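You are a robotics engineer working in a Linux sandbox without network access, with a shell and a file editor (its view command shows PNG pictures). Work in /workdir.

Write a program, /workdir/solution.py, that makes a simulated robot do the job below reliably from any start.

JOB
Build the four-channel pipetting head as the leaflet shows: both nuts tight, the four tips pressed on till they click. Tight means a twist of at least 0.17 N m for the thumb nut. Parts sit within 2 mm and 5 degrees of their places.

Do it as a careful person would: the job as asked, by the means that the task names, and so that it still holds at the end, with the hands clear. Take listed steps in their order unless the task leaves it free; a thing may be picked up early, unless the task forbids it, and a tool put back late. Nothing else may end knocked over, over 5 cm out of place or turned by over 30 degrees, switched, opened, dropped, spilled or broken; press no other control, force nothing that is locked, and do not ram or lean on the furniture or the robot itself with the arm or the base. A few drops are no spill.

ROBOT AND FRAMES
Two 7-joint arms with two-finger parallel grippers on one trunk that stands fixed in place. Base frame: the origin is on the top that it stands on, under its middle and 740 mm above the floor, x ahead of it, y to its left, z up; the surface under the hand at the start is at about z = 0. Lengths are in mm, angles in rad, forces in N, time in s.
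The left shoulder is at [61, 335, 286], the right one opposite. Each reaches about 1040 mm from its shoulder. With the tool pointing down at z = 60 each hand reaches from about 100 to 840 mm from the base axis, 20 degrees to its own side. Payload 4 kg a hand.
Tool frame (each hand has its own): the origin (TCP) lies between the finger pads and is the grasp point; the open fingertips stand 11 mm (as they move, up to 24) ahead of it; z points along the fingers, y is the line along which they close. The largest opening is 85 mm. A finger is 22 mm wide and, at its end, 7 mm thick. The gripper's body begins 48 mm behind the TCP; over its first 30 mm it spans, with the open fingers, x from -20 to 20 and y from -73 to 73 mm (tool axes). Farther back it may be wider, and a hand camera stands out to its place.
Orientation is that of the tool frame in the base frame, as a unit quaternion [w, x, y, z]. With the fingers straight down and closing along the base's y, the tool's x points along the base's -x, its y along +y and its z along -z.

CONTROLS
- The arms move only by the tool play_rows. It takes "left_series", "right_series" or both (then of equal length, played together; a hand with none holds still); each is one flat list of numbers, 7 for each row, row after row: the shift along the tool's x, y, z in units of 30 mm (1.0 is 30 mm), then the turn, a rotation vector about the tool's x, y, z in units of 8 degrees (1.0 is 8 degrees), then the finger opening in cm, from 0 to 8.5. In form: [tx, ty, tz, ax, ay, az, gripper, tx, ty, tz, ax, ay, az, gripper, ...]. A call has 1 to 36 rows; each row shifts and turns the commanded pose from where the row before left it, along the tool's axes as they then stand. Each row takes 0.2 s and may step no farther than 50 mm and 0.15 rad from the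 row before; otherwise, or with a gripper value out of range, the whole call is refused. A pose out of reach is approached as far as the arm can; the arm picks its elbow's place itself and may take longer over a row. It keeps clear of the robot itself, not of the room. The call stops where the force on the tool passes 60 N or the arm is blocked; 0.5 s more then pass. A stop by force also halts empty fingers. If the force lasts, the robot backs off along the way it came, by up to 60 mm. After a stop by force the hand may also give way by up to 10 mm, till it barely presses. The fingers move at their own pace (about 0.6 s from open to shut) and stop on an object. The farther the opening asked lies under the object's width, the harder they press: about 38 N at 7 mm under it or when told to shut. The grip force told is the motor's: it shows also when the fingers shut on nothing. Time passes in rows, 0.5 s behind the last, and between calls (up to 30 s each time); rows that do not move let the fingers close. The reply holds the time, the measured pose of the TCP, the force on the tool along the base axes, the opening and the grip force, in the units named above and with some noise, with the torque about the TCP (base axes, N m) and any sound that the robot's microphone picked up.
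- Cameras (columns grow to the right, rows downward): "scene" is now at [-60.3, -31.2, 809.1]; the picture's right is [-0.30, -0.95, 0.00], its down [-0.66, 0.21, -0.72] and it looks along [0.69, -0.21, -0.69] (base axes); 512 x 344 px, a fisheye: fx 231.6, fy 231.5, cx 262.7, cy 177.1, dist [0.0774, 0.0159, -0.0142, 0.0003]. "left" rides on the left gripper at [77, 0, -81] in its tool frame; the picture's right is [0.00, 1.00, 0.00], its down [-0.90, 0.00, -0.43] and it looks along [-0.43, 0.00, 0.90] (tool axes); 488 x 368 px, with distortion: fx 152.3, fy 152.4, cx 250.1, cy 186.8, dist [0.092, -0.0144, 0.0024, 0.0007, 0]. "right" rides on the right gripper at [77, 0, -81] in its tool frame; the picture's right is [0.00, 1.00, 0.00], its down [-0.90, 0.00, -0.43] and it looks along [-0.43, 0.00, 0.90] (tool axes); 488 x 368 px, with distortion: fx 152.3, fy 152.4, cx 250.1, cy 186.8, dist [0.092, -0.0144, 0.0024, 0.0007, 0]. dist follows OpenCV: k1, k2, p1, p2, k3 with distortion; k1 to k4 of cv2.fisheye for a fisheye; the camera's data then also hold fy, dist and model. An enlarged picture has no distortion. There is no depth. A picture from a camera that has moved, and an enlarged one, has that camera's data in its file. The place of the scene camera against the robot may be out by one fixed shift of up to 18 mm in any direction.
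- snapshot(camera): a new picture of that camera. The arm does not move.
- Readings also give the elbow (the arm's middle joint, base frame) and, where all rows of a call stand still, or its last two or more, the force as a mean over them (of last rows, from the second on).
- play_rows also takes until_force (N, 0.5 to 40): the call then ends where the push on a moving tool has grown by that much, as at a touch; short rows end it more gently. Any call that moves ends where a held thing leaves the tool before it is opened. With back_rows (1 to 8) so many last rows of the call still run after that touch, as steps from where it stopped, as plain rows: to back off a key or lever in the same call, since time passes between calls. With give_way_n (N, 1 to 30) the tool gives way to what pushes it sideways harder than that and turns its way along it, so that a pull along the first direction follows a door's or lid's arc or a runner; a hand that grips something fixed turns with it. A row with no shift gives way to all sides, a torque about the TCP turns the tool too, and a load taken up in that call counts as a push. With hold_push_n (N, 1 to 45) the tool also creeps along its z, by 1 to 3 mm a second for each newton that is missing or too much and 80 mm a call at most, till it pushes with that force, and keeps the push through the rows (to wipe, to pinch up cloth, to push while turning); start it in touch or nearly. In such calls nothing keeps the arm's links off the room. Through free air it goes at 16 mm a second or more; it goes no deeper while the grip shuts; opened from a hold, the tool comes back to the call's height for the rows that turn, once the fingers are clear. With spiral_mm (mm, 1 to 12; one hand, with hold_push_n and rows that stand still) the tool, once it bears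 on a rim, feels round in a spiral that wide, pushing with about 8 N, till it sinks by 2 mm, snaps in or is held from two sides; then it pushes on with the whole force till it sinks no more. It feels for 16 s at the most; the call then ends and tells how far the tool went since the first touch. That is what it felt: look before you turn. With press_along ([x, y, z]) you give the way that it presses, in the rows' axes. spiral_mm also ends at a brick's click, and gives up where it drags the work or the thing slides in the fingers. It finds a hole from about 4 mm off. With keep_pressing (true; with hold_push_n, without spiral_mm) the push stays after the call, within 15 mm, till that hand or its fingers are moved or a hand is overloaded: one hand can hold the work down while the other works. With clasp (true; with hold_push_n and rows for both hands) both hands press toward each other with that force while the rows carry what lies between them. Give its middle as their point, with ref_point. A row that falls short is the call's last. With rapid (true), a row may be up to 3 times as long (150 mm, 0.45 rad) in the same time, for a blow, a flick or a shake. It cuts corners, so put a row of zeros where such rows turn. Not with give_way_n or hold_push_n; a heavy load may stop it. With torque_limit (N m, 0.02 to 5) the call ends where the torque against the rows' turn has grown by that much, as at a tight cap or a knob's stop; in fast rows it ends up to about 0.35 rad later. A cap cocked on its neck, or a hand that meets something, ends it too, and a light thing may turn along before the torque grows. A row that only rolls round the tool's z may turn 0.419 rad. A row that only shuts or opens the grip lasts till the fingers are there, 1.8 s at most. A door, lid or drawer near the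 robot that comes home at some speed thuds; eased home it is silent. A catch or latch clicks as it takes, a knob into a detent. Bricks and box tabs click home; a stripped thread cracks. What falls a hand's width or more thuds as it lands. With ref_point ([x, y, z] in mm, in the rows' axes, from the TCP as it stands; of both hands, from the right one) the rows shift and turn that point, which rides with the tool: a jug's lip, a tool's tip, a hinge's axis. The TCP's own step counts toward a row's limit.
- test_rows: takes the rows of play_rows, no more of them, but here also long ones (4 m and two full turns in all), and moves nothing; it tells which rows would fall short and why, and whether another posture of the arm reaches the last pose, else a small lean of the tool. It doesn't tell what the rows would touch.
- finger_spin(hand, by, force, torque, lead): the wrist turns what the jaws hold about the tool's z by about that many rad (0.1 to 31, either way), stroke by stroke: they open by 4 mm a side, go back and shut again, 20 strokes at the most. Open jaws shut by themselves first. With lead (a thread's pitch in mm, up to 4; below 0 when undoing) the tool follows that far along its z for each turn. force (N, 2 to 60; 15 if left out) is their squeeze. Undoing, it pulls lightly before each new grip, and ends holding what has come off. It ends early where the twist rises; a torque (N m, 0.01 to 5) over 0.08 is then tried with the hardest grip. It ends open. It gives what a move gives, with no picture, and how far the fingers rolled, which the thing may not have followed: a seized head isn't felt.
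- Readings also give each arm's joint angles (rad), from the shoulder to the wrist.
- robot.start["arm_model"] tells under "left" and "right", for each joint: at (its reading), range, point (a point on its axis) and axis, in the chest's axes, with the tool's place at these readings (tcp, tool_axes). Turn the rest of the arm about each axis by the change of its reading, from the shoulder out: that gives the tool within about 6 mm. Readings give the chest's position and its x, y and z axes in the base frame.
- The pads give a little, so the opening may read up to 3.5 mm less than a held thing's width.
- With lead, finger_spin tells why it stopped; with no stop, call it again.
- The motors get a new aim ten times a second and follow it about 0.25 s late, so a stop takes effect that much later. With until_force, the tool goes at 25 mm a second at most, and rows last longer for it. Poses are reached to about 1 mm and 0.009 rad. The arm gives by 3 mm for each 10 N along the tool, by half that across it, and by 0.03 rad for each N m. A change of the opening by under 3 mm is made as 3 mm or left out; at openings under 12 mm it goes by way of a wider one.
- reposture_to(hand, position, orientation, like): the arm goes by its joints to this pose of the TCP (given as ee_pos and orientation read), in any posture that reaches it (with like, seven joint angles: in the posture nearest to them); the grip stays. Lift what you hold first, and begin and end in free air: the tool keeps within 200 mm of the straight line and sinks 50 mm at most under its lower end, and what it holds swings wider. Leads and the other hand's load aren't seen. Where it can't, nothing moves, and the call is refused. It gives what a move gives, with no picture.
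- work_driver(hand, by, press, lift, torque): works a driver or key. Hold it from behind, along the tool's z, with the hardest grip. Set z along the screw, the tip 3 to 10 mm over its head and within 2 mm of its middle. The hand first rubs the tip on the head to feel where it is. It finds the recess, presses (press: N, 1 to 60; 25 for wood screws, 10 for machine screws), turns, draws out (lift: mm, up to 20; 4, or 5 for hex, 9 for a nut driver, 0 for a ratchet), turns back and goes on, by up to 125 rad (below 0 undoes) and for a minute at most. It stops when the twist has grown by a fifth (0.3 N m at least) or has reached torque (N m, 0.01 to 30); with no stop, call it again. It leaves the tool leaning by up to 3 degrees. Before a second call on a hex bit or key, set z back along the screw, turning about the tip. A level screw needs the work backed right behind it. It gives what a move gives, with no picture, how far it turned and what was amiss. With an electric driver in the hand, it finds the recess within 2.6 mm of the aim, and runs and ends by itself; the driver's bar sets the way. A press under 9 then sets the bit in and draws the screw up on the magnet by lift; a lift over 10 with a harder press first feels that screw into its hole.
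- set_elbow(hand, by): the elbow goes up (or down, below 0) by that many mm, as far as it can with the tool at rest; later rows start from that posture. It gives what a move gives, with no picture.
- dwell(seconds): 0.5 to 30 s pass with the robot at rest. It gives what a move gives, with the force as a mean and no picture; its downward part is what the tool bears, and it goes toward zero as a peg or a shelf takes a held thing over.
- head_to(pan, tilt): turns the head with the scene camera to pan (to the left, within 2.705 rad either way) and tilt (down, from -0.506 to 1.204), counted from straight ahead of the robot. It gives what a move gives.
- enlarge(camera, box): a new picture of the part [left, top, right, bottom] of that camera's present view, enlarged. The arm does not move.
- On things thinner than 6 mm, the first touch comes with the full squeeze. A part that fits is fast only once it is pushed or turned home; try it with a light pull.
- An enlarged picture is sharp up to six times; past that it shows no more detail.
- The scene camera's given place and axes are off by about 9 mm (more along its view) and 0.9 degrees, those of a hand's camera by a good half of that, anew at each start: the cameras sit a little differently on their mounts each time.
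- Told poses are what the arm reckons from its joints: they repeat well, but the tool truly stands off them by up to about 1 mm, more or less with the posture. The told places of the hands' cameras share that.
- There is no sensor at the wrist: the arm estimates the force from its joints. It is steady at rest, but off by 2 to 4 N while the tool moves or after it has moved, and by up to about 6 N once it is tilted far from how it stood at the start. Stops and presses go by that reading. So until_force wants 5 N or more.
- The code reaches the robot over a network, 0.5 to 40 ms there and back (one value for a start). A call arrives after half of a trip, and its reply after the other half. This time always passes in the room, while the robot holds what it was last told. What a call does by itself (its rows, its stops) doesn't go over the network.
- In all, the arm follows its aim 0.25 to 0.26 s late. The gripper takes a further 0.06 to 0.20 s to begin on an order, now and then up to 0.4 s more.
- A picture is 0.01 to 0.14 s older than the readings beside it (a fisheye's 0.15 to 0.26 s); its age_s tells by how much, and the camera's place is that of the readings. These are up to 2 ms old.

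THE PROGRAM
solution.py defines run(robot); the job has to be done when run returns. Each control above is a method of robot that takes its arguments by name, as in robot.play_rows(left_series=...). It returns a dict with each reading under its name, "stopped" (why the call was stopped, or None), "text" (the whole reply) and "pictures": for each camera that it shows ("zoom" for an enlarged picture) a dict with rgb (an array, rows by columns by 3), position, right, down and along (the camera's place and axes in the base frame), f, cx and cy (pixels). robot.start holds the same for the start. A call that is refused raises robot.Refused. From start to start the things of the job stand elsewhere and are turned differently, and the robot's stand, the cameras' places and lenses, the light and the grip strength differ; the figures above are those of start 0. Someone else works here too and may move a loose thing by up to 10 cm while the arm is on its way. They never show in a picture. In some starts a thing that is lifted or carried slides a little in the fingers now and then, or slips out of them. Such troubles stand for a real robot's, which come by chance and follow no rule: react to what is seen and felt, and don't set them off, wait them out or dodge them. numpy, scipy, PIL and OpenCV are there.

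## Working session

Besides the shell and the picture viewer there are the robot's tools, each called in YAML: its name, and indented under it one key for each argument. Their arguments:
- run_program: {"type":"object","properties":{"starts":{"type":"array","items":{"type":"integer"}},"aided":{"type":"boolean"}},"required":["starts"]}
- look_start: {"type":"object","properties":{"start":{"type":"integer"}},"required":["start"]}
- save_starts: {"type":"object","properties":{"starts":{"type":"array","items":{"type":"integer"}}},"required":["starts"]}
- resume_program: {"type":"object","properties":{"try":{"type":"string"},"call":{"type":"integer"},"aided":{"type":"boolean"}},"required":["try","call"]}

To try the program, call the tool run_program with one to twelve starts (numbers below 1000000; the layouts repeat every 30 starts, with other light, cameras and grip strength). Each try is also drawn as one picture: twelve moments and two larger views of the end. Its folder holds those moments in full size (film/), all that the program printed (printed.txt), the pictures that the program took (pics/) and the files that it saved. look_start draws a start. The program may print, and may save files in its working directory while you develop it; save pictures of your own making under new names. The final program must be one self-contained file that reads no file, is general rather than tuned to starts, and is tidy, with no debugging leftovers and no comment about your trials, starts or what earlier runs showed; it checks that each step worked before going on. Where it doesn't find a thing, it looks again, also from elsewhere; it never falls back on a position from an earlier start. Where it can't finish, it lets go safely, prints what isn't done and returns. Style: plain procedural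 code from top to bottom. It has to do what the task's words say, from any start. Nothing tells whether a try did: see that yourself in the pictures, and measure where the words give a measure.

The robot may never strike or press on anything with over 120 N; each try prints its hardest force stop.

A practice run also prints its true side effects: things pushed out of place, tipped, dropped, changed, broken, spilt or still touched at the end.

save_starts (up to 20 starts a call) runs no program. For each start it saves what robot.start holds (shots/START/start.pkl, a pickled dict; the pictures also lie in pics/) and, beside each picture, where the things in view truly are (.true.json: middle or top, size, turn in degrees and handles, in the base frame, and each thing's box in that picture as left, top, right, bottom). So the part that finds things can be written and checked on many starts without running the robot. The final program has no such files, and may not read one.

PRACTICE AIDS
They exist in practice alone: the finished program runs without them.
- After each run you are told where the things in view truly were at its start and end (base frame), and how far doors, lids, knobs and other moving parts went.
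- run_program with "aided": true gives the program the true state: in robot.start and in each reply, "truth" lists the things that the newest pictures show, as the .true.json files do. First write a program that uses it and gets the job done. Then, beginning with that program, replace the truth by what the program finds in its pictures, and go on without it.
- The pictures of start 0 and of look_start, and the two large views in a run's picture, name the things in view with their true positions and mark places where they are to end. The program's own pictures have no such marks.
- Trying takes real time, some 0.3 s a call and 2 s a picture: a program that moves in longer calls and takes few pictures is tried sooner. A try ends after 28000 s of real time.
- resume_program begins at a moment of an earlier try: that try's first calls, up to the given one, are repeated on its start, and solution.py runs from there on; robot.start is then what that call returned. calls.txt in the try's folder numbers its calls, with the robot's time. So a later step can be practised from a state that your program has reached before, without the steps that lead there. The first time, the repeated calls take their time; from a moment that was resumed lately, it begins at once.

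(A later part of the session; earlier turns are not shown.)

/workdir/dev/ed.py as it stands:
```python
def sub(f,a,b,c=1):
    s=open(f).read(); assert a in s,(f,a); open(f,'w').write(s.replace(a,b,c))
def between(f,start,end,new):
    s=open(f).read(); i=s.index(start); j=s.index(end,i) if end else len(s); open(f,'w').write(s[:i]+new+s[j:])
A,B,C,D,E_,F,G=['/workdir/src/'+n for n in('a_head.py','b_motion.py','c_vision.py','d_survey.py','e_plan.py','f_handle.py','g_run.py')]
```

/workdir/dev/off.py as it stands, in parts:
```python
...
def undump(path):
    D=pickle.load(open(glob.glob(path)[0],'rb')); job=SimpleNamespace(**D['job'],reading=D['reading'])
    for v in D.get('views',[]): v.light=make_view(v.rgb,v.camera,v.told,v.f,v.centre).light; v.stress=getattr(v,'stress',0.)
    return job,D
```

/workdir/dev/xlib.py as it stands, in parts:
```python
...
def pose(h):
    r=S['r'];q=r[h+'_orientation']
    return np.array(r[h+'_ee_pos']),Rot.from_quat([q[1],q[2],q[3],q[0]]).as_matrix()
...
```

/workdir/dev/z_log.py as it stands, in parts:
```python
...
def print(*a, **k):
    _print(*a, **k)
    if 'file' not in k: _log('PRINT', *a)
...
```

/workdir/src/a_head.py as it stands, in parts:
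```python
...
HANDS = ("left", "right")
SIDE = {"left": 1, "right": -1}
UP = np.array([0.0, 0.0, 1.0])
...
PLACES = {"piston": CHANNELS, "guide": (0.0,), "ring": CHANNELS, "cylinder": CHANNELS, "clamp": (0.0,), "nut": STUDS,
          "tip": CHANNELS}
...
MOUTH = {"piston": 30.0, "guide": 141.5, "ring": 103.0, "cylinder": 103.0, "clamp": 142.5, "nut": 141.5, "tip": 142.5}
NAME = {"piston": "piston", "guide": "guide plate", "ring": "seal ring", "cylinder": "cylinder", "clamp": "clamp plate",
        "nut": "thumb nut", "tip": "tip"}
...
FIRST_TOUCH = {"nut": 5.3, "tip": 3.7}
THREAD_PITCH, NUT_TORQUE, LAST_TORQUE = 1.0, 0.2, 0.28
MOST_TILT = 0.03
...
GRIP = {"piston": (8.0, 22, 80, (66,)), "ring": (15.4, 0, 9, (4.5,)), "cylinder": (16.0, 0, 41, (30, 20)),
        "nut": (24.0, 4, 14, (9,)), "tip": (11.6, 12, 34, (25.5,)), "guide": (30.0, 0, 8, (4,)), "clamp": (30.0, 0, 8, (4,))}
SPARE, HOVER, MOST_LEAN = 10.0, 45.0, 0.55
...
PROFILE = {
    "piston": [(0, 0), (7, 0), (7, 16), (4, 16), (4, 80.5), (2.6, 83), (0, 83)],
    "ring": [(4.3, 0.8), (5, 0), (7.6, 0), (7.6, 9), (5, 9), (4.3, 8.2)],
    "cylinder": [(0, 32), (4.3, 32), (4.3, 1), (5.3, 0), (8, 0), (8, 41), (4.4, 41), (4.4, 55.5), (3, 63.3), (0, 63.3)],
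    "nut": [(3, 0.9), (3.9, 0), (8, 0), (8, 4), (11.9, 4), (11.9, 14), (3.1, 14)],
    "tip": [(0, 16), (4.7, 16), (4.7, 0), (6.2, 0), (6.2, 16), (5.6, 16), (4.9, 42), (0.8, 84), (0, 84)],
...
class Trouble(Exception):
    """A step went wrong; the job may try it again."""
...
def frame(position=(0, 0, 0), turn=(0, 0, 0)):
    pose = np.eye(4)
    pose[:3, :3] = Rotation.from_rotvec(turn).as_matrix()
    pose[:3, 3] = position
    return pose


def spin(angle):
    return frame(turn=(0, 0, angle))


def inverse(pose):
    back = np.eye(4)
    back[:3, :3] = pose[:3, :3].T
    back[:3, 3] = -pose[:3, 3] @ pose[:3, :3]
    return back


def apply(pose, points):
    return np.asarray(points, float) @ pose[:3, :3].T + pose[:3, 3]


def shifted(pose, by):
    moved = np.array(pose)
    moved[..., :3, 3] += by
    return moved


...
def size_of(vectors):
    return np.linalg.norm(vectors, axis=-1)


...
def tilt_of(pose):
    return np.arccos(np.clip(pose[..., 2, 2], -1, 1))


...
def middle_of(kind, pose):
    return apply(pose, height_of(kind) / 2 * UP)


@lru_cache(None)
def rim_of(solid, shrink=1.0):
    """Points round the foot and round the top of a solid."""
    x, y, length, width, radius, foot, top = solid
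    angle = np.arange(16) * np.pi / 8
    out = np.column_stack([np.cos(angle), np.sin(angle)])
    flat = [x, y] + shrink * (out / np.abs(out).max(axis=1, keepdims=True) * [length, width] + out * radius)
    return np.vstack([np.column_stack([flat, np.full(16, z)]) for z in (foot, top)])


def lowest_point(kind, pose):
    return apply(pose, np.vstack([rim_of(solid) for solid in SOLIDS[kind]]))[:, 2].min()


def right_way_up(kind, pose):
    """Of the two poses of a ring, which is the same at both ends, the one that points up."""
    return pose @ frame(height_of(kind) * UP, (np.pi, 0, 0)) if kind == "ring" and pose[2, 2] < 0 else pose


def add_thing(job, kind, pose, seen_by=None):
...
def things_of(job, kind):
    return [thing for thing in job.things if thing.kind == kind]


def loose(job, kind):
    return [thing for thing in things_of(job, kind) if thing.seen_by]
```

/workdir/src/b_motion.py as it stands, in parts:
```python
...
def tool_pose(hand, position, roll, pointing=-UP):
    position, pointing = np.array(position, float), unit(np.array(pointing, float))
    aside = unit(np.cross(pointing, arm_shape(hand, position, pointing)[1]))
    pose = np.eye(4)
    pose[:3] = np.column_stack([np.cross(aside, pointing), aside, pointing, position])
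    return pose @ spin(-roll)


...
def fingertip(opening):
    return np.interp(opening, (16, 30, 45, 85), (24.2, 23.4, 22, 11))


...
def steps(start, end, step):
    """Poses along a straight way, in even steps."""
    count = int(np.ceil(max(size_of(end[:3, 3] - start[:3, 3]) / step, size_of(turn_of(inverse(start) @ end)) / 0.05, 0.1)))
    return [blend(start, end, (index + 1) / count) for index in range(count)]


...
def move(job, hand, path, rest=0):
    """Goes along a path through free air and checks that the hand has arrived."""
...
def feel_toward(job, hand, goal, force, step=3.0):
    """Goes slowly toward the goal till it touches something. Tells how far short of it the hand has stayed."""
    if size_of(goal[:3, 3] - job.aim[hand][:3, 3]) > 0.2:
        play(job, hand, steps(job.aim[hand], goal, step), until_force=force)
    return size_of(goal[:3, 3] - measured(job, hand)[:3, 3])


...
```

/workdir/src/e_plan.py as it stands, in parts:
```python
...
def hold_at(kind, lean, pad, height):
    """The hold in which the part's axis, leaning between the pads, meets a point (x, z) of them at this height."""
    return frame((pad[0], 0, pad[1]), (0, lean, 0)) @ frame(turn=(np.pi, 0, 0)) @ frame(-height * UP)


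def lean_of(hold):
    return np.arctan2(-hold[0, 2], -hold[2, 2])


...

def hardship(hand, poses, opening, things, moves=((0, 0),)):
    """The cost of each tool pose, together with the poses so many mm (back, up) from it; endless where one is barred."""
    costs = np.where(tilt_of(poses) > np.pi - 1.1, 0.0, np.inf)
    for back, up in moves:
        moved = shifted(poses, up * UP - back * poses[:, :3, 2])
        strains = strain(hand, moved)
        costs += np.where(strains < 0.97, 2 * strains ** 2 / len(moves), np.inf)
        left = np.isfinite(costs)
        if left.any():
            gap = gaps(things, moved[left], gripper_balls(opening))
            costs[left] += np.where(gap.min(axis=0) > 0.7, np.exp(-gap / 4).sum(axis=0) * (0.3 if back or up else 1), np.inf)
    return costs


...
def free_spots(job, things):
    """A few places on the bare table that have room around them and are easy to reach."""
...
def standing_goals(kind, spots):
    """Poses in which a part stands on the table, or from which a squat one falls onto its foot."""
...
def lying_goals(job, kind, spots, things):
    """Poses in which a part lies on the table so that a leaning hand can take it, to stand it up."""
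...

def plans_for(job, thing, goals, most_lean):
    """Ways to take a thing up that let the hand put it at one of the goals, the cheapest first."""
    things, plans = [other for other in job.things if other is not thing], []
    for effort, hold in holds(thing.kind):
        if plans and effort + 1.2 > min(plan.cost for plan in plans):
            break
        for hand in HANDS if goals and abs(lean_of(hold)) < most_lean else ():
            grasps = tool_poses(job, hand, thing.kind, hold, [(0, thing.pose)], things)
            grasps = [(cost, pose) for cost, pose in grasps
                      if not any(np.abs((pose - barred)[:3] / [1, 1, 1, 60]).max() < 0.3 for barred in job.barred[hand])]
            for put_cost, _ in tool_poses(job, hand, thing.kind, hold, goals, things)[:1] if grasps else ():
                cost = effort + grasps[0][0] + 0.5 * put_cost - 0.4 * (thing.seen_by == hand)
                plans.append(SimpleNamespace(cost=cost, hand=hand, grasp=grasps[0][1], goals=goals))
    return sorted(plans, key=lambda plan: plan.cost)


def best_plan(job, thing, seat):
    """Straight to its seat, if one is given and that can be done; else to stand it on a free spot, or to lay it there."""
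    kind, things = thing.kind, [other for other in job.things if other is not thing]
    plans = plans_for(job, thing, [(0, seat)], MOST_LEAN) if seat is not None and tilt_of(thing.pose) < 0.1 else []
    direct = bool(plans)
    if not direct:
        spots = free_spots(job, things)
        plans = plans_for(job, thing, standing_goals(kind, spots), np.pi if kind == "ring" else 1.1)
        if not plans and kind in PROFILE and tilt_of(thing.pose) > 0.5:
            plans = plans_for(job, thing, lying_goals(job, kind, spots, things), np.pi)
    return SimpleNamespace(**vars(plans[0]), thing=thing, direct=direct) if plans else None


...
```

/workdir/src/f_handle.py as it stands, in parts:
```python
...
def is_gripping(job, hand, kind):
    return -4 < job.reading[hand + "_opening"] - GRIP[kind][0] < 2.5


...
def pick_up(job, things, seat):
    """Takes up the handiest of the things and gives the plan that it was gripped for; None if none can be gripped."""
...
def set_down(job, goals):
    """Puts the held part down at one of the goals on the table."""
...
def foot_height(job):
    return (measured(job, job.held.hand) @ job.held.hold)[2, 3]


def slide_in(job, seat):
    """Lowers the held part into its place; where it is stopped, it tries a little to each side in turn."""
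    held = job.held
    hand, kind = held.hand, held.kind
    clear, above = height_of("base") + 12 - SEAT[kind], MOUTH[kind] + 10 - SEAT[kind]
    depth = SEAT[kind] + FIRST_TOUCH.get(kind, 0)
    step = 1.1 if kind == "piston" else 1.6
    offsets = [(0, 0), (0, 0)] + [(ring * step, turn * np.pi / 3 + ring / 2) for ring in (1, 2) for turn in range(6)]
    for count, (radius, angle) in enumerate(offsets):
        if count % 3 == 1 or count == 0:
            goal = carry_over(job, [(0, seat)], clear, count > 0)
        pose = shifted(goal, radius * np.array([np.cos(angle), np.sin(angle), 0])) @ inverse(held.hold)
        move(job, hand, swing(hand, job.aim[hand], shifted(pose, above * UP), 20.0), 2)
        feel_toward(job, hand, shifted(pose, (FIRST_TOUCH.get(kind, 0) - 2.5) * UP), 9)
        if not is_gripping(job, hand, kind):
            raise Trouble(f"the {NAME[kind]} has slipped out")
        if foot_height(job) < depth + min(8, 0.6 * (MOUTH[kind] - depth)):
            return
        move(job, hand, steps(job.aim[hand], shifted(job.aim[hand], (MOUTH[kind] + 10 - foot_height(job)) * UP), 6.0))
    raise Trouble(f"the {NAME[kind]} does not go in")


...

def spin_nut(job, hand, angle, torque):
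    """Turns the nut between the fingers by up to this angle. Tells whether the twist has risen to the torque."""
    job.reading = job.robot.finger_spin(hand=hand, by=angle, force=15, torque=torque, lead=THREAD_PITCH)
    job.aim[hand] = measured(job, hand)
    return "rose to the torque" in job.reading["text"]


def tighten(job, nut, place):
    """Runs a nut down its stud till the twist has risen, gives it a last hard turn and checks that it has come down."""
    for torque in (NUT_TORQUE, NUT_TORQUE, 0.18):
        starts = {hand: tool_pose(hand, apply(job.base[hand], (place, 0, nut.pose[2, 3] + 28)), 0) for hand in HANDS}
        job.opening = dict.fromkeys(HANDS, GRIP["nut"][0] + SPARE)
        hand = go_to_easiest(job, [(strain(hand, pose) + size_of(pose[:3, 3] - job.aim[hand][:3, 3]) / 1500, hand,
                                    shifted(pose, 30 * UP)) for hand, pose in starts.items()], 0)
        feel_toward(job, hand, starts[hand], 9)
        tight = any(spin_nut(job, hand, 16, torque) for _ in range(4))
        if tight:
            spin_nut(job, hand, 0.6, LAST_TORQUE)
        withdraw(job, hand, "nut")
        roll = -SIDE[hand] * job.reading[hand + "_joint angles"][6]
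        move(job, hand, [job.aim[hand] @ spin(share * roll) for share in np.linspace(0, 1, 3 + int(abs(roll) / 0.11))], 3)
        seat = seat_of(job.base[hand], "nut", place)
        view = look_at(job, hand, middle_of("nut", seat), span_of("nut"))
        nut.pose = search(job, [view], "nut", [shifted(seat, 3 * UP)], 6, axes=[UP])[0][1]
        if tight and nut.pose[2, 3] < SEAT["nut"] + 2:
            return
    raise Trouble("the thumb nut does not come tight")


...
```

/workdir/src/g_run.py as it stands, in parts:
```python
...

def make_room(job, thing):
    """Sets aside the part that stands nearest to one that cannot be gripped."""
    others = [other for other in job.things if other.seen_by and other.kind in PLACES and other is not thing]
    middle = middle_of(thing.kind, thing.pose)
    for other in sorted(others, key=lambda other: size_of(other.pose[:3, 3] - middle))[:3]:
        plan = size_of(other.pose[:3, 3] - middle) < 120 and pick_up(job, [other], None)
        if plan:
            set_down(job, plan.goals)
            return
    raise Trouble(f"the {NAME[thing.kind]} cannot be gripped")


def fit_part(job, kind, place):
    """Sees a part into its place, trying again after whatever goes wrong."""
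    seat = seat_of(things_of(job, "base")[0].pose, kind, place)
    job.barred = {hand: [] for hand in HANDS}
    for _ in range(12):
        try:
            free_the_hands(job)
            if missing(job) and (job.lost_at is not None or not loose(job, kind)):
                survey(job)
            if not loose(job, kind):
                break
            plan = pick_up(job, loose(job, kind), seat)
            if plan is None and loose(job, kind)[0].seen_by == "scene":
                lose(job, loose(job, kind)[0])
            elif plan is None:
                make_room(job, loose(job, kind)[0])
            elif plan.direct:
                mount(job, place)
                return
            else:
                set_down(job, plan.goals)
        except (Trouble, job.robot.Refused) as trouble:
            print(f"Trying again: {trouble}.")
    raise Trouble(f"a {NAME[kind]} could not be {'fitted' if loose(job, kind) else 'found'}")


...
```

```bash
cd /workdir && cat dev/z_log.py dev/b.sh dev/z_smoke.py dev/e13.py dev/off.py dev/ed.py dev/lg.sh; ls runs | tail -30; nproc; free -m
```

```text
# ======== dev instrumentation
import os, time, pickle
os.makedirs('dbg', exist_ok=True)
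np.set_printoptions(precision=2, suppress=True, linewidth=250)
_D = SimpleNamespace(n=0, truth=[], job=None, t0=time.time(), calls=0, fits=[], f=open('log.txt', 'w'))
_NM = {'piston': 'piston', 'ring': 'seal ring', 'cylinder': 'cylinder', 'guide': 'guide plate', 'clamp': 'clamp plate', 'tip': 'pipette tip', 'nut': 'thumb nut'}
def _log(*a):
    print('%6.1f c%d' % (_D.job.reading.get('clock', 0) if _D.job else 0, _D.calls), *a, file=_D.f, flush=True)
_print = print
def print(*a, **k):
    _print(*a, **k)
    if 'file' not in k: _log('PRINT', *a)
def _show(job, views, items, tag, scale=1.0):
    ims = []
    for view in views:
        im = (255 * (view.rgb / 255.) ** .7).astype('u1')
        if tag.startswith('upd'): im[view.hidden > 0] //= np.array([1, 1, 2], 'u1')
        for kind, pose in items:
            if kind in ('table', 'robot', 'stand'): continue
            if apply(inverse(camera_pose(job, view)), pose[:3, 3])[2] < 30: continue
            for u, v in project(job, view, placed_outline(job, view, kind, pose, 6)[0]):
                if 0 <= u < im.shape[1] - 2 and 0 <= v < im.shape[0] - 2: im[int(v):int(v) + 2, int(u):int(u) + 2] = (255, 0, 255)
        ims.append(im)
    _D.n += 1
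    name = 'dbg/%03d_%s.jpg' % (_D.n, tag)
    cv2.imwrite(name, np.hstack([cv2.resize(i, ims[0].shape[1::-1]) for i in ims])[..., ::-1], [1, 88])
    return name[4:]
def _true(kind, pose):
    m = middle_of(kind, pose)
    c = [(size_of(m - t['centre']), t) for t in _D.truth if t['name'] == _NM.get(kind)]
    if not c: return ''
    t = min(c, key=lambda e: e[0])[1]
    return f"TRUE d={m - t['centre']} tilt {t.get('tilt')}"
def _dump(job, tag, **k):
    if not DUMP: return
    for v in k.get('views', []): v.maps = {}; v.masked = {}
    light = [(v, v.light) for v in k.get('views', [])]
    for v, _ in light: v.light = None
    pickle.dump(dict(job={a: b for a, b in vars(job).items() if a not in ('robot', 'lens', 'reading')}, reading={a: b for a, b in job.reading.items() if a not in ('pictures', 'truth')}, truth=_D.truth, **k), open('dbg/%03d_%s.pkl' % (_D.n + 1, tag), 'wb'))
    for v, l in light: v.light = l
DUMP = True
class _Robot:
    def __init__(s, r): s._r = r; s.start = r.start; s.Refused = r.Refused
    def __getattr__(s, name):
        def call(**k):
            _D.calls += 1
            try: out = getattr(s._r, name)(**k)
            except s.Refused as e:
                _log('REFUSED', name, str(e)[:200]); raise
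            if out.get('truth'): _D.truth = out['truth']
            text = out.get('text', '')
            heard = [l for l in text.split('\n') if 'heard' in l]
            if heard or out.get('stopped') and 'as much as was asked' not in out['stopped']: _log('   ', name, 'stopped:', out.get('stopped'), *heard)
            if name == 'test_rows' and 'short' in text: _log('    test_rows', text[:260].replace('\n', ' '))
            if name in ('finger_spin', 'set_elbow', 'reposture_to'):
                h = k['hand']; _log('   ', name, h, out['clock'], np.array(out.get(h + '_joint angles')), out.get(h + '_ee_pos'), *[l for l in text.split('\n') if l.startswith(('fingers', 'strokes'))])
            return out
        return call
def _wrap(name):
    def deco(f):
        old = globals()[name]
        globals()[name] = lambda *a, **k: f(old, *a, **k)
    return deco
@_wrap('begin')
def _(old, robot):
    _D.job = old(_Robot(robot)); return _D.job
@_wrap('fit')
def _(old, job, views, kind, pose, free, *a, **k):
    if k.get('calibrate'): _dump(job, 'calib', views=views, pose=pose)
    out = old(job, views, kind, pose, free, *a, **k); _D.last = (views, kind, out); _D.fits = _D.fits[-8:] + [out]
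    if k.get('calibrate'):
        c = job.correction[views[0].camera]
        _log('calib', views[0].camera, '%.2f' % out[0], out[1][:3, 3], '%.4f' % heading(out[1][:2, 0]), c[:3, 3], turn_of(c) * 1000, _show(job, views, [(kind, out[1])], 'calib'))
    return out
@_wrap('update')
def _(old, job, view):
    before = list(job.things); _dump(job, 'upd', views=[view]); old(job, view)
    _log('update', view.camera, 'gone', [(t.kind, t.pose[:3, 3]) for t in before if not any(t is u for u in job.things)], 'missing', missing(job), _show(job, [view], [(t.kind, t.pose) for t in job.things], 'upd'))
    new = [t for t in job.things if not any(t is u for u in before)]
    if len(new) < 8:
        for t in new: _log('    new', t.kind, t.pose[:3, 3], 'tilt %.2f' % tilt_of(t.pose), _true(t.kind, t.pose))
@_wrap('locate')
def _(old, job, views, thing):
    _dump(job, 'loc', views=views, thing=thing); s, p = old(job, views, thing)
    _log('locate', thing.kind, views[0].camera, '%.2f' % s, p[:3, 3], 'tilt %.2f' % tilt_of(p), 'moved', middle_of(thing.kind, p) - middle_of(thing.kind, thing.pose), _true(thing.kind, p), _show(job, views, [(thing.kind, p)], 'loc'))
    return s, p
@_wrap('slid_hold')
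def _(old, job, views, knocked):
    k, hold, tool = job.held.kind, job.held.hold, measured(job, job.held.hand); _dump(job, 'held', views=views, hold=hold)
    _D.fits = []; r = old(job, views, knocked); s, h = best_of(_D.fits)
    _log('  held', len(views), '%.2f' % search(job, views, k, [hold], 0.9, axes=np.eye(3)[:2])[0][0], '%.2f' % s, 'd', h[:3, 3] - hold[:3, 3], 'dlean %.3f' % (lean_of(h) - lean_of(hold)), 'open', job.reading[job.held.hand + '_opening'], _true(k, tool @ hold), _show(job, views, [(k, h)], 'held'))
    return r
@_wrap('check_hold')
def _(old, job, knocked):
    b = job.held.hold; r = old(job, knocked)
    if r: _log('  SLID', job.held.hold[:3, 3] - b[:3, 3], '%.3f' % (lean_of(job.held.hold) - lean_of(b)))
    return r
@_wrap('move')
def _(old, job, hand, path, rest=0):
    try: old(job, hand, path, rest)
    except Trouble:
        _log('  MOVEFAIL', hand, 'at', measured(job, hand)[:3, 3], 'goal', path[-1][:3, 3], turn_of(inverse(path[-1]) @ measured(job, hand)), np.array(job.reading[hand + '_joint angles']), [l for l in job.reading['text'].split('\n') if not l.startswith(('left_', 'right_', 'chest', 'head', 'clock'))]); raise
@_wrap('grasp')
def _(old, job, thing, hand, pose):
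    h = inverse(pose) @ thing.pose
    _log('grasp', thing.kind, hand, 'hold', h[:3, 3], 'lean %.2f tilt %.2f roll %.2f strain %.2f' % (lean_of(h), np.pi - tilt_of(pose), roll_of(hand, pose), strain(hand, pose)))
    return old(job, thing, hand, pose)
@_wrap('feel_toward')
def _(old, job, hand, goal, force, *a):
    r = old(job, hand, goal, force, *a); m = measured(job, hand)
    _log('  feel', force, 'touch' if job.reading['stopped'] else '', 'off', m[:3, 3] - goal[:3, 3], 'F', job.reading[hand + '_ft_force'], 'foot %.1f' % foot_height(job) if job.held else '')
    return r
@_wrap('score_at')
def _(old, job, hand, kind, seat, reach):
    r = old(job, hand, kind, seat, reach); views, _, (s, p) = _D.last; _dump(job, 'seat', views=views, kind=kind, seat=seat)
    _log('seat', kind, '%.2f' % s, p[:3, 3] - seat[:3, 3], _true(kind, seat), _show(job, views, [(kind, p)], 'seat'), 'real %.0f' % (time.time() - _D.t0))
    return r
@_wrap('tighten')
def _(old, job, nut, place):
    try: old(job, nut, place)
    finally: _log('tightened', nut.pose[:3, 3], _true('nut', nut.pose))
@_wrap('set_down')
def _(old, job, goals):
    old(job, goals); t = job.things[-1]; _log('set_down', t.kind, t.pose[:3, 3], '%.2f' % tilt_of(t.pose))
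@_wrap('best_plan')
def _(old, job, thing, seat):
    t = time.time(); p = old(job, thing, seat)
    if p is None or not p.direct or time.time() - t > 3: _log('  plan', thing.kind, thing.pose[:3, 3], p and (p.hand, round(p.cost, 1), p.direct), '%.0fs' % (time.time() - t))
    return p
@_wrap('leaning_tips')
def _(old, job, hand):
    r = old(job, hand); views = _D.last[0]; _dump(job, 'tips', views=views)
    for (s, p), place in zip(_D.fits[-4:], CHANNELS):
        seat = seat_of(job.base[hand], 'tip', place)
        _log('  tip', '%.2f' % s, middle_of('tip', p) - middle_of('tip', seat), 'tilt %.1f' % np.degrees(tilt_of(p)), _true('tip', p))
    _log('leaning', len(r), hand, _show(job, views, [('tip', p) for s, p in _D.fits[-4:]], 'tips'))
    return r
#!/bin/bash
cat "$@" > /workdir/solution.py
_S = [0]
@_wrap('fit_part')
def _(old, job, kind, place):
    _S[0] += 1
    if _S[0] > 2: raise Trouble('smoke')
    old(job, kind, place)
exec(open('dev/off.py').read())
job,D=undump(sorted(glob.glob('runs/027_start43/dbg/*.pkl'))[-1])
ring=loose(job,'ring')[0]; print(ring.pose[:3,3], apply(inverse(things_of(job,'base')[0].pose),ring.pose[:3,3]))
things=[t for t in job.things if t is not ring]
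t=time.time(); out=[]
for lean,height,aside,depth in product(np.arange(-0.6,0.61,0.1),(4.5,6.5),(-8,-6,-4,-2,0,2,4,6,8),(2,3.2)):
    hold=hold_at('ring',lean,(aside,fingertip(15.4)-depth),height)
    for hand in HANDS:
        g=tool_poses(job,hand,'ring',hold,[(0,ring.pose)],things)
        if g: out.append((g[0][0],hand,lean,height,aside,depth,gaps(things,g[0][1][None],gripper_balls(25.4)).min()))
print(time.time()-t,len(out))
for o in sorted(out)[:15]: print(o[1],np.array([o[0],*o[2:]]))
# offline harness
import glob,pickle,sys,time,os
for f in sorted(glob.glob('/workdir/src/*.py')): exec(compile(open(f).read(),f,'exec'))
np.set_printoptions(precision=2,suppress=True,linewidth=200)
def overlay(job,view,items,scale=1.0,gamma=.7):
    im=cv2.resize((255*(view.rgb/255.)**gamma).astype('u1'),None,fx=scale,fy=scale,interpolation=cv2.INTER_CUBIC)
    for kind,pose in items:
        if kind in ('table','robot','stand'): continue
        P=placed_outline(job,view,kind,pose,4)[0]
        for u,v in (project(job,view,P)+.5)*scale-.5:
            if 0<=u<im.shape[1]-1 and 0<=v<im.shape[0]-1: im[int(v):int(v)+2,int(u):int(u)+2]=(255,0,255)
    return im
def load(n):
    L=pickle.load(open(glob.glob(f'/workdir/runs/01[56]_start{n}/survey.pkl')[0],'rb'))
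    job=SimpleNamespace(reading=L['reading'],things=[],correction={c:np.eye(4) for c in ('scene','left','right')},table_colour={},aim={},opening={h:40 for h in HANDS},held=None)
    view=stitch([make_view(t['rgb'],'scene',told_pose(t),t['f'],(t['cx'],t['cy'])) for t in L['tiles']])
    note_table_colour(job,[view])
    add_thing(job,'table',np.eye(4));add_thing(job,'robot',np.eye(4))
    return L,job,view
def undump(path):
    D=pickle.load(open(glob.glob(path)[0],'rb')); job=SimpleNamespace(**D['job'],reading=D['reading'])
    for v in D.get('views',[]): v.light=make_view(v.rgb,v.camera,v.told,v.f,v.centre).light; v.stress=getattr(v,'stress',0.)
    return job,D
def sub(f,a,b,c=1):
    s=open(f).read(); assert a in s,(f,a); open(f,'w').write(s.replace(a,b,c))
def between(f,start,end,new):
    s=open(f).read(); i=s.index(start); j=s.index(end,i) if end else len(s); open(f,'w').write(s[:i]+new+s[j:])
A,B,C,D,E_,F,G=['/workdir/src/'+n for n in('a_head.py','b_motion.py','c_vision.py','d_survey.py','e_plan.py','f_handle.py','g_run.py')]
#!/bin/bash
# lg.sh run from to
awk -v a=$2 -v b=$3 '$1+0>=a && $1+0<=b' runs/$1/log.txt | grep -v reposture | cut -c1-${4:-190}
020_start39
020_start40
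020_start41
021_start39
022_start30
022_start31
022_start32
022_start33
022_start34
022_start35
022_start36
022_start37
022_start38
022_start40
023_start35
024_start35
025_start35
026_start35
027_start30
027_start37
027_start39
027_start41
027_start42
027_start43
027_start44
027_start45
027_start46
027_start47
027_start48
027_start49
2
               total        used        free      shared  buff/cache   available
Mem:            3984         339        3363          13         511        3645
Swap:              0           0           0
```

```bash
cd /workdir && python3 dev/e13.py; tail -30 runs/027_start43/log.txt | cut -c1-220; ls runs/027_start43/dbg | tail
```

```text
[357.88  37.85   8.  ] [-82.42  27.     8.  ]
5.543632507324219 4
right [ 2.38  0.3   6.5  -4.    2.    0.72]
left [ 2.38  0.3   6.5  -4.    2.    0.72]
right [ 2.7   0.3   6.5  -2.    2.    0.75]
left [ 2.72  0.3   6.5  -2.    2.    0.75]
 724.6 c518 locate nut right 0.69 [457.23  29.95   0.  ] tilt 0.00 moved [ 0.93 -0.05  0.  ]  065_loc.jpg
 724.6 c518   plan nut [457.23  29.95   0.  ] ('right', np.float64(0.8), False) 1s
 724.6 c519 grasp nut right hold [ 0.    0.   24.74] lean -0.00 tilt 0.00 roll 0.83 strain 0.00
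 729.8 c522   feel 9  off [ 0.37 -0.65  0.86] F [0.2, 2.1, -1.0] 
 734.9 c528   held 1 0.56 0.49 d [-0.    0.3  -0.23] dlean 0.000 open 24.0  066_held.jpg
 738.1 c530   feel 8  off [0.14 0.02 0.5 ] F [0.5, 0.9, -0.2] foot -0.2
 741.8 c533 seat nut 0.56 [ 0.63  0.   -0.36]  067_seat.jpg real 1427
 741.8 c533 set_down nut [456.    30.25   0.  ] 0.00
 741.8 c533   plan ring [357.88  37.85   8.  ] None 5s
 741.8 c533   plan nut [456.    30.25   0.  ] ('right', np.float64(0.8), False) 1s
 751.7 c540 locate nut right 0.69 [456.71  30.15   0.  ] tilt 0.00 moved [ 0.71 -0.1   0.  ]  068_loc.jpg
 751.7 c540   plan nut [456.71  30.15   0.  ] ('right', np.float64(0.8), False) 1s
 751.7 c541 grasp nut right hold [ 0.    0.   24.74] lean -0.00 tilt 0.00 roll 0.83 strain 0.00
 756.8 c544   feel 9  off [ 0.09 -0.05  0.56] F [0.3, 1.3, -0.6] 
 761.6 c550   held 1 0.45 0.48 d [-0.02  0.11  0.72] dlean 0.000 open 24.0  069_held.jpg
 764.8 c552   feel 8  off [0.04 0.22 2.5 ] F [-0.4, 0.8, 3.2] foot 1.8
 768.5 c555 seat nut 0.55 [ 0.41 -0.38 -0.22]  070_seat.jpg real 1470
 768.5 c555 set_down nut [455.9   30.52   0.  ] 0.00
 768.5 c555   plan ring [357.88  37.85   8.  ] None 5s
 768.5 c555   plan nut [455.9   30.52   0.  ] ('right', np.float64(0.8), False) 1s
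 778.5 c562 locate nut right 0.68 [456.79  30.21   0.  ] tilt 0.00 moved [ 0.89 -0.31  0.  ]  071_loc.jpg
 778.5 c562   plan nut [456.79  30.21   0.  ] ('right', np.float64(0.8), False) 1s
 778.5 c563 grasp nut right hold [ 0.    0.   24.74] lean -0.00 tilt 0.00 roll 0.83 strain 0.00
 783.5 c566   feel 9  off [-0.59  0.19  0.36] F [1.0, 0.7, -1.1] 
 789.1 c572   held 1 0.57 0.47 d [-0.01  0.33 -0.54] dlean 0.000 open 23.6  072_held.jpg
 792.3 c574   feel 8  off [ 0.04 -0.12  0.8 ] F [0.5, 1.0, -0.9] foot 0.1
 796.0 c577 seat nut 0.56 [ 0.32  0.29 -0.21]  073_seat.jpg real 1514
 796.0 c577 set_down nut [455.9   30.11   0.  ] 0.00
 796.0 c577 PRINT Stopped: a seal ring could not be fitted. Not done: seal ring, cylinder, cylinder, cylinder, cylinder, clamp plate, thumb nut, thumb nut, tip, tip, tip, tip
 800.7 c580     reposture_to right 802.9 [ 0.13 -0.18 -0.    1.06 -0.01  0.99  0.  ] [516.0, -265.1, 810.1]
069_held.jpg
069_held.pkl
070_seat.jpg
070_seat.pkl
071_loc.jpg
071_loc.pkl
072_held.jpg
072_held.pkl
073_seat.jpg
073_seat.pkl
```

```bash
cd /workdir && grep -h "finger_spin" runs/027_start39/log.txt runs/027_start30/log.txt runs/027_start45/log.txt runs/027_start47/log.txt runs/022_start35/log.txt | cut -c1-260; grep -n "feel" runs/027_start*/log.txt | grep -E "foot 12[1-6]" | cut -c1-160
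```

```text
 631.3 c436     finger_spin right 691.8 [ 1.03  0.28  0.2   2.06 -0.07  0.8  -2.71] [279.9, -67.0, 160.6] fingers rolled: 15.359 strokes: 6
 691.8 c437     finger_spin right 758.4 [ 1.74  1.29  2.05  2.09 -1.08  1.81 -2.84] [280.9, -67.4, 159.8] fingers rolled: 13.963 strokes: 5
 758.4 c438     finger_spin right 830.5 [ 1.24  0.29  0.46  2.08 -0.18  0.79  0.19] [280.0, -67.2, 158.3] fingers rolled: 8.378 strokes: 4
 830.5 c439     finger_spin stopped: the twist at the wrist rose to the torque asked for
 830.5 c439     finger_spin right 842.2 [ 1.28  0.3   0.5   2.09 -0.2   0.79 -0.07] [279.9, -67.3, 158.2] fingers rolled: 0.035 strokes: 2
 842.2 c440     finger_spin stopped: the twist at the wrist rose to the torque asked for
 842.2 c440     finger_spin right 853.5 [ 1.29  0.3   0.52  2.09 -0.2   0.8  -0.19] [279.8, -67.3, 158.2] fingers rolled: 0.035 strokes: 2
 687.0 c467     finger_spin left 749.9 [ 0.09  0.7  -1.17  1.88  0.75  1.07  2.71] [330.3, 32.8, 157.5] fingers rolled: 16.005 strokes: 6
 749.9 c468     finger_spin left 822.0 [ 0.06  0.76 -1.26  1.88  0.82  1.13  2.93] [329.8, 32.8, 156.8] fingers rolled: 16.005 strokes: 6
 822.0 c469     finger_spin stopped: the twist at the wrist rose to the torque asked for
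 822.0 c469     finger_spin left 860.2 [ 0.15  0.62 -1.01  1.88  0.64  0.98  2.11] [329.9, 33.4, 155.3] fingers rolled: 5.794 strokes: 4
 860.2 c470     finger_spin left 866.5 [ 0.09  0.7  -1.17  1.88  0.76  1.06  2.59] [330.0, 33.2, 155.4] fingers rolled: 0.593 strokes: 1
 766.7 c513     finger_spin left 828.3 [ 0.09  0.7  -1.17  1.87  0.75  1.08  2.7 ] [329.9, 33.3, 158.4] fingers rolled: 16.005 strokes: 6
 828.3 c514     finger_spin left 899.8 [ 0.05  0.79 -1.28  1.87  0.84  1.15  2.9 ] [330.0, 33.5, 154.4] fingers rolled: 16.005 strokes: 6
 899.8 c515     finger_spin stopped: the twist at the wrist rose to the torque asked for
 899.8 c515     finger_spin left 937.9 [ 0.19  0.58 -0.94  1.89  0.59  0.94  1.81] [329.8, 33.4, 152.6] fingers rolled: 5.777 strokes: 4
 937.9 c516     finger_spin stopped: the twist at the wrist rose to the torque asked for
 937.9 c516     finger_spin left 949.0 [ 0.2   0.59 -0.94  1.89  0.6   0.95  1.83] [329.5, 33.3, 152.0] fingers rolled: 0.017 strokes: 2
 840.9 c557     finger_spin left 902.5 [ 0.49  0.84 -1.11  1.59  0.8   1.23  2.77] [281.2, -97.8, 158.8] fingers rolled: 16.005 strokes: 6
 902.5 c558     finger_spin left 972.4 [ 0.48  0.85 -1.14  1.6   0.83  1.23  2.93] [280.7, -97.4, 156.5] fingers rolled: 15.882 strokes: 6
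 972.4 c559     finger_spin stopped: the twist at the wrist rose to the torque asked for
 972.4 c559     finger_spin left 1010.8 [ 0.57  0.73 -0.89  1.61  0.64  1.09  1.99] [281.0, -97.3, 156.3] fingers rolled: 5.62 strokes: 4
1010.8 c560     finger_spin stopped: the twist at the wrist rose to the torque asked for
1010.8 c560     finger_spin left 1022.0 [ 0.56  0.73 -0.91  1.61  0.65  1.1   2.06] [281.2, -97.4, 156.4] fingers rolled: 0.017 strokes: 2
 643.1 c388     finger_spin left 705.3 [-0.28  0.74 -1.43  2.06  0.84  1.13  2.52] [329.8, 133.5, 159.1] fingers rolled: 16.005 strokes: 6
 705.3 c389     finger_spin left 775.5 [-0.28  0.76 -1.45  2.08  0.87  1.13  2.79] [329.9, 133.6, 156.0] fingers rolled: 16.005 strokes: 6
 775.5 c390     finger_spin stopped: the twist at the wrist rose to the torque asked for
 775.5 c390     finger_spin left 813.8 [-0.17  0.51 -1.11  2.08  0.61  0.9   1.84] [329.2, 133.6, 154.7] fingers rolled: 5.952 strokes: 4
 813.8 c391     finger_spin stopped: the twist at the wrist rose to the torque asked for
 813.8 c391     finger_spin left 825.1 [-0.2   0.54 -1.15  2.08  0.64  0.92  1.97] [329.7, 133.7, 154.6] fingers rolled: 0.017 strokes: 2
 862.8 c418     finger_spin left 924.4 [ 0.27  0.76 -1.1   1.71  0.74  1.16  2.77] [330.2, -22.2, 159.7] fingers rolled: 16.005 strokes: 6
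 924.4 c419     finger_spin left 995.1 [ 0.24  0.81 -1.19  1.73  0.83  1.19  2.98] [329.9, -22.3, 156.6] fingers rolled: 16.005 strokes: 6
 995.1 c420     finger_spin stopped: the twist at the wrist rose to the torque asked for
 995.1 c420     finger_spin left 1033.2 [ 0.38  0.65 -0.85  1.73  0.57  1.03  1.83] [330.5, -22.6, 155.3] fingers rolled: 5.62 strokes: 4
1033.2 c421     finger_spin stopped: the twist at the wrist rose to the torque asked for
1033.2 c421     finger_spin left 1044.3 [ 0.37  0.65 -0.87  1.73  0.59  1.03  1.9 ] [330.7, -22.6, 155.2] fingers rolled: 0.035 strokes: 2
runs/027_start30/log.txt:109: 652.6 c438   feel 9 touch off [0.24 0.11 7.7 ] F [-1.3, 2.0, 0.1] foot 125.2
runs/027_start49/log.txt:103: 647.9 c425   feel 9 touch off [-0.21 -0.    4.5 ] F [-0.4, 0.0, -2.4] foot 122.0
```

```bash
cd /workdir && cp -r src old/src_028pre && cat > /tmp/p1.py <<'EOF'
exec(open('dev/ed.py').read())
between(E_, '@lru_cache(None)\ndef holds(kind):', 'def hardship(', '''@lru_cache(None)
def holds(kind, cramped):
    """The ways to hold a part, as (cost, hold), the plainest and firmest first; for a cramped one, in finer steps."""
    width, low, high, heights = GRIP[kind]
    leans, asides, depths = (0, 0.25, 0.5, 0.8, 1.05, 1.3, 1.57, 2.1, 2.35), (0, -4, 4, -7, 7), (2, 3.2, 5, 8, 12)
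    if cramped:
        leans, asides, depths = (*np.arange(0, 1.09, 0.09), *leans[5:]), range(-8, 9, 2), (2, 3)
        heights = np.linspace(heights[-1], high - 1.5, 4)
    found = []
    for lean, height, aside, depth in product(np.unique([leans, np.negative(leans)]), heights, asides, depths):
        hold = hold_at(kind, lean, (aside, fingertip(width) - depth), height)
        line = apply(hold, np.outer(np.linspace(low, high, 60), UP))
        contact = (high - low) * np.mean((np.abs(line[:, 0]) < 11) & (line[:, 2] > -13) & (line[:, 2] < fingertip(width)))
        if contact > (3.0 if cramped else 4.5):
            found.append((1.6 * abs(lean) + 0.08 * abs(aside) + 3 * max(0, 1 - contact / min(high - low, 22)), hold))
    return sorted(found, key=lambda entry: entry[0])


''')
sub(E_, 'def plans_for(job, thing, goals, most_lean):', 'def plans_for(job, thing, goals, most_lean, cramped=False):')
sub(E_, 'in holds(thing.kind):', 'in holds(thing.kind, cramped):')
between(E_, '    if not direct:\n', '    return SimpleNamespace(**vars(plans[0])', '''    spots = [] if direct else free_spots(job, things)
    for cramped in (False, True):
        plans = plans or plans_for(job, thing, standing_goals(kind, spots), np.pi if kind == "ring" else 1.1, cramped)
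        if not plans and kind in PROFILE and tilt_of(thing.pose) > 0.5:
            plans = plans_for(job, thing, lying_goals(job, kind, spots, things), np.pi, cramped)
''')
between(G, 'def make_room(', 'def fit_part(', '''def make_room(job, thing):
    """Sets aside one of the parts that keep the fingers from a thing."""
    middle = middle_of(thing.kind, thing.pose)
    near = [other for kind in PLACES for other in loose(job, kind) if other is not thing]
    near = sorted(near, key=lambda other: size_of(other.pose[:2, 3] - middle[:2]))
    for count in range(1, 9):
        without = [other for other in job.things if not any(other is gone for gone in near[:count])]
        if best_plan(SimpleNamespace(**{**vars(job), "things": without}), thing, None):
            for other in near[:count][::-1]:
                plan = pick_up(job, [other], None)
                if plan:
                    set_down(job, [(cost + 10 * (size_of(pose[:3, 3] - middle) < 150), pose) for cost, pose in plan.goals])
                    return
    raise Trouble(f"the {NAME[thing.kind]} cannot be gripped")


''')
sub(F, '''        if not is_gripping(job, hand, kind):
            raise Trouble(f"the {NAME[kind]} has slipped out")
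        if foot_height(job) < depth + min(8, 0.6 * (MOUTH[kind] - depth)):
            return
''', '''        if not is_gripping(job, hand, kind):
            raise Trouble(f"the {NAME[kind]} has slipped out")
        if foot_height(job) < depth + min(8, 0.6 * (MOUTH[kind] - depth)):
            if foot_height(job) > depth + 1.5:
                feel_toward(job, hand, shifted(pose, (FIRST_TOUCH.get(kind, 0) - 2.5) * UP), 12, 1.5)
            return
''')
sub(F, '''def spin_nut(job, hand, angle, torque):
    """Turns the nut between the fingers by up to this angle. Tells whether the twist has risen to the torque."""
''', '''def wind_back(job, hand):
    """Turns the open hand about its axis to where the last joint has room for a whole stroke."""
    turn = -SIDE[hand] * job.reading[hand + "_joint angles"][6] - WOUND_BACK
    move(job, hand, [job.aim[hand] @ spin(share * turn) for share in np.linspace(0, 1, 3 + int(abs(turn) / 0.11))], 3)


def spin_nut(job, hand, angle, torque):
    """Turns the nut between the fingers by up to this angle. Tells whether the twist has risen to the torque."""
    wind_back(job, hand)
''')
sub(F, '''        starts = {hand: tool_pose(hand, apply(job.base[hand], (place, 0, nut.pose[2, 3] + 28)), 0) for hand in HANDS}
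        job.opening = dict.fromkeys(HANDS, GRIP["nut"][0] + SPARE)
''', '''        starts = {hand: tool_pose(hand, apply(job.base[hand], (place, 0, nut.pose[2, 3] + 28)), WOUND_BACK) for hand in HANDS}
        job.opening = dict.fromkeys(HANDS, GRIP["nut"][0] + 8)
''')
sub(F, '''        roll = -SIDE[hand] * job.reading[hand + "_joint angles"][6]
        move(job, hand, [job.aim[hand] @ spin(share * roll) for share in np.linspace(0, 1, 3 + int(abs(roll) / 0.11))], 3)
''', '''        wind_back(job, hand)
''')
sub(A, 'THREAD_PITCH, NUT_TORQUE, LAST_TORQUE = 1.0, 0.2, 0.28', 'THREAD_PITCH, NUT_TORQUE, LAST_TORQUE, WOUND_BACK = 1.0, 0.2, 0.28, 1.3')
EOF
python3 /tmp/p1.py && cat > dev/e15.py <<'EOF'
exec(open('dev/off.py').read())
job,D=undump(sorted(glob.glob('runs/027_start43/dbg/*.pkl'))[-1])
ring=loose(job,'ring')[0]; base=things_of(job,'base')[0].pose
print(len(holds('ring',True)),len(holds('cylinder',True)))
job.held=None
for x,y,z in [(-82.4,27,8),(-78,25.8,8),(-78,-25.8,8),(-70,-26,8),(-60,26,8),(-40,26,8),(0,-26,8),(-100,0,8),(-100,10,8),(-100,18,8),(-105,26,8),(-60,0,30),(-60,10,30),(-27,12,30),(-78,48,0),(-123,0,0)]:
    ring.pose=base@frame((x,y,z)); t=time.time()
    p=best_plan(job,ring,None)
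    if p:
        h=inverse(p.grasp)@ring.pose
        print((x,y,z),p.hand,'%.1f'%p.cost,'lean %.2f'%lean_of(h),h[:3,3],'%.0fs'%(time.time()-t),flush=True)
    else: print((x,y,z),None,'%.0fs'%(time.time()-t),flush=True)
EOF
python3 dev/e15.py
```

```text
2376 2376
(-82.4, 27, 8) left 4.8 lean 0.27 [-4.    0.   29.43] 30s
(-78, 25.8, 8) left 4.9 lean 0.27 [-4.    0.   29.43] 26s
(-78, -25.8, 8) right 5.5 lean 0.27 [-4.    0.   29.43] 26s
(-70, -26, 8) right 5.6 lean 0.27 [-4.    0.   29.43] 26s
(-60, 26, 8) left 5.1 lean 0.27 [-4.    0.   29.43] 49s
(-40, 26, 8) left 4.7 lean -0.00 [-7.   0.  25.5] 5s
(0, -26, 8) left 4.9 lean -0.00 [-7.   0.  25.5] 5s
(-100, 0, 8) right 5.9 lean 0.27 [-6.    0.   29.43] 27s
(-100, 10, 8) right 5.2 lean 0.36 [ 0.64  0.   29.22] 27s
(-100, 18, 8) left 4.5 lean 0.50 [ 9.16 -0.   26.15] 3s
(-105, 26, 8) left 3.3 lean 0.25 [ 1.11 -0.   25.36] 6s
(-60, 0, 30) None 25s
(-60, 10, 30) None 25s
(-27, 12, 30) None 27s
(-78, 48, 0) left 3.3 lean 0.09 [-7.6   0.   26.68] 19s
(-123, 0, 0) right 4.5 lean 0.36 [ 4.64  0.   29.22] 43s
```

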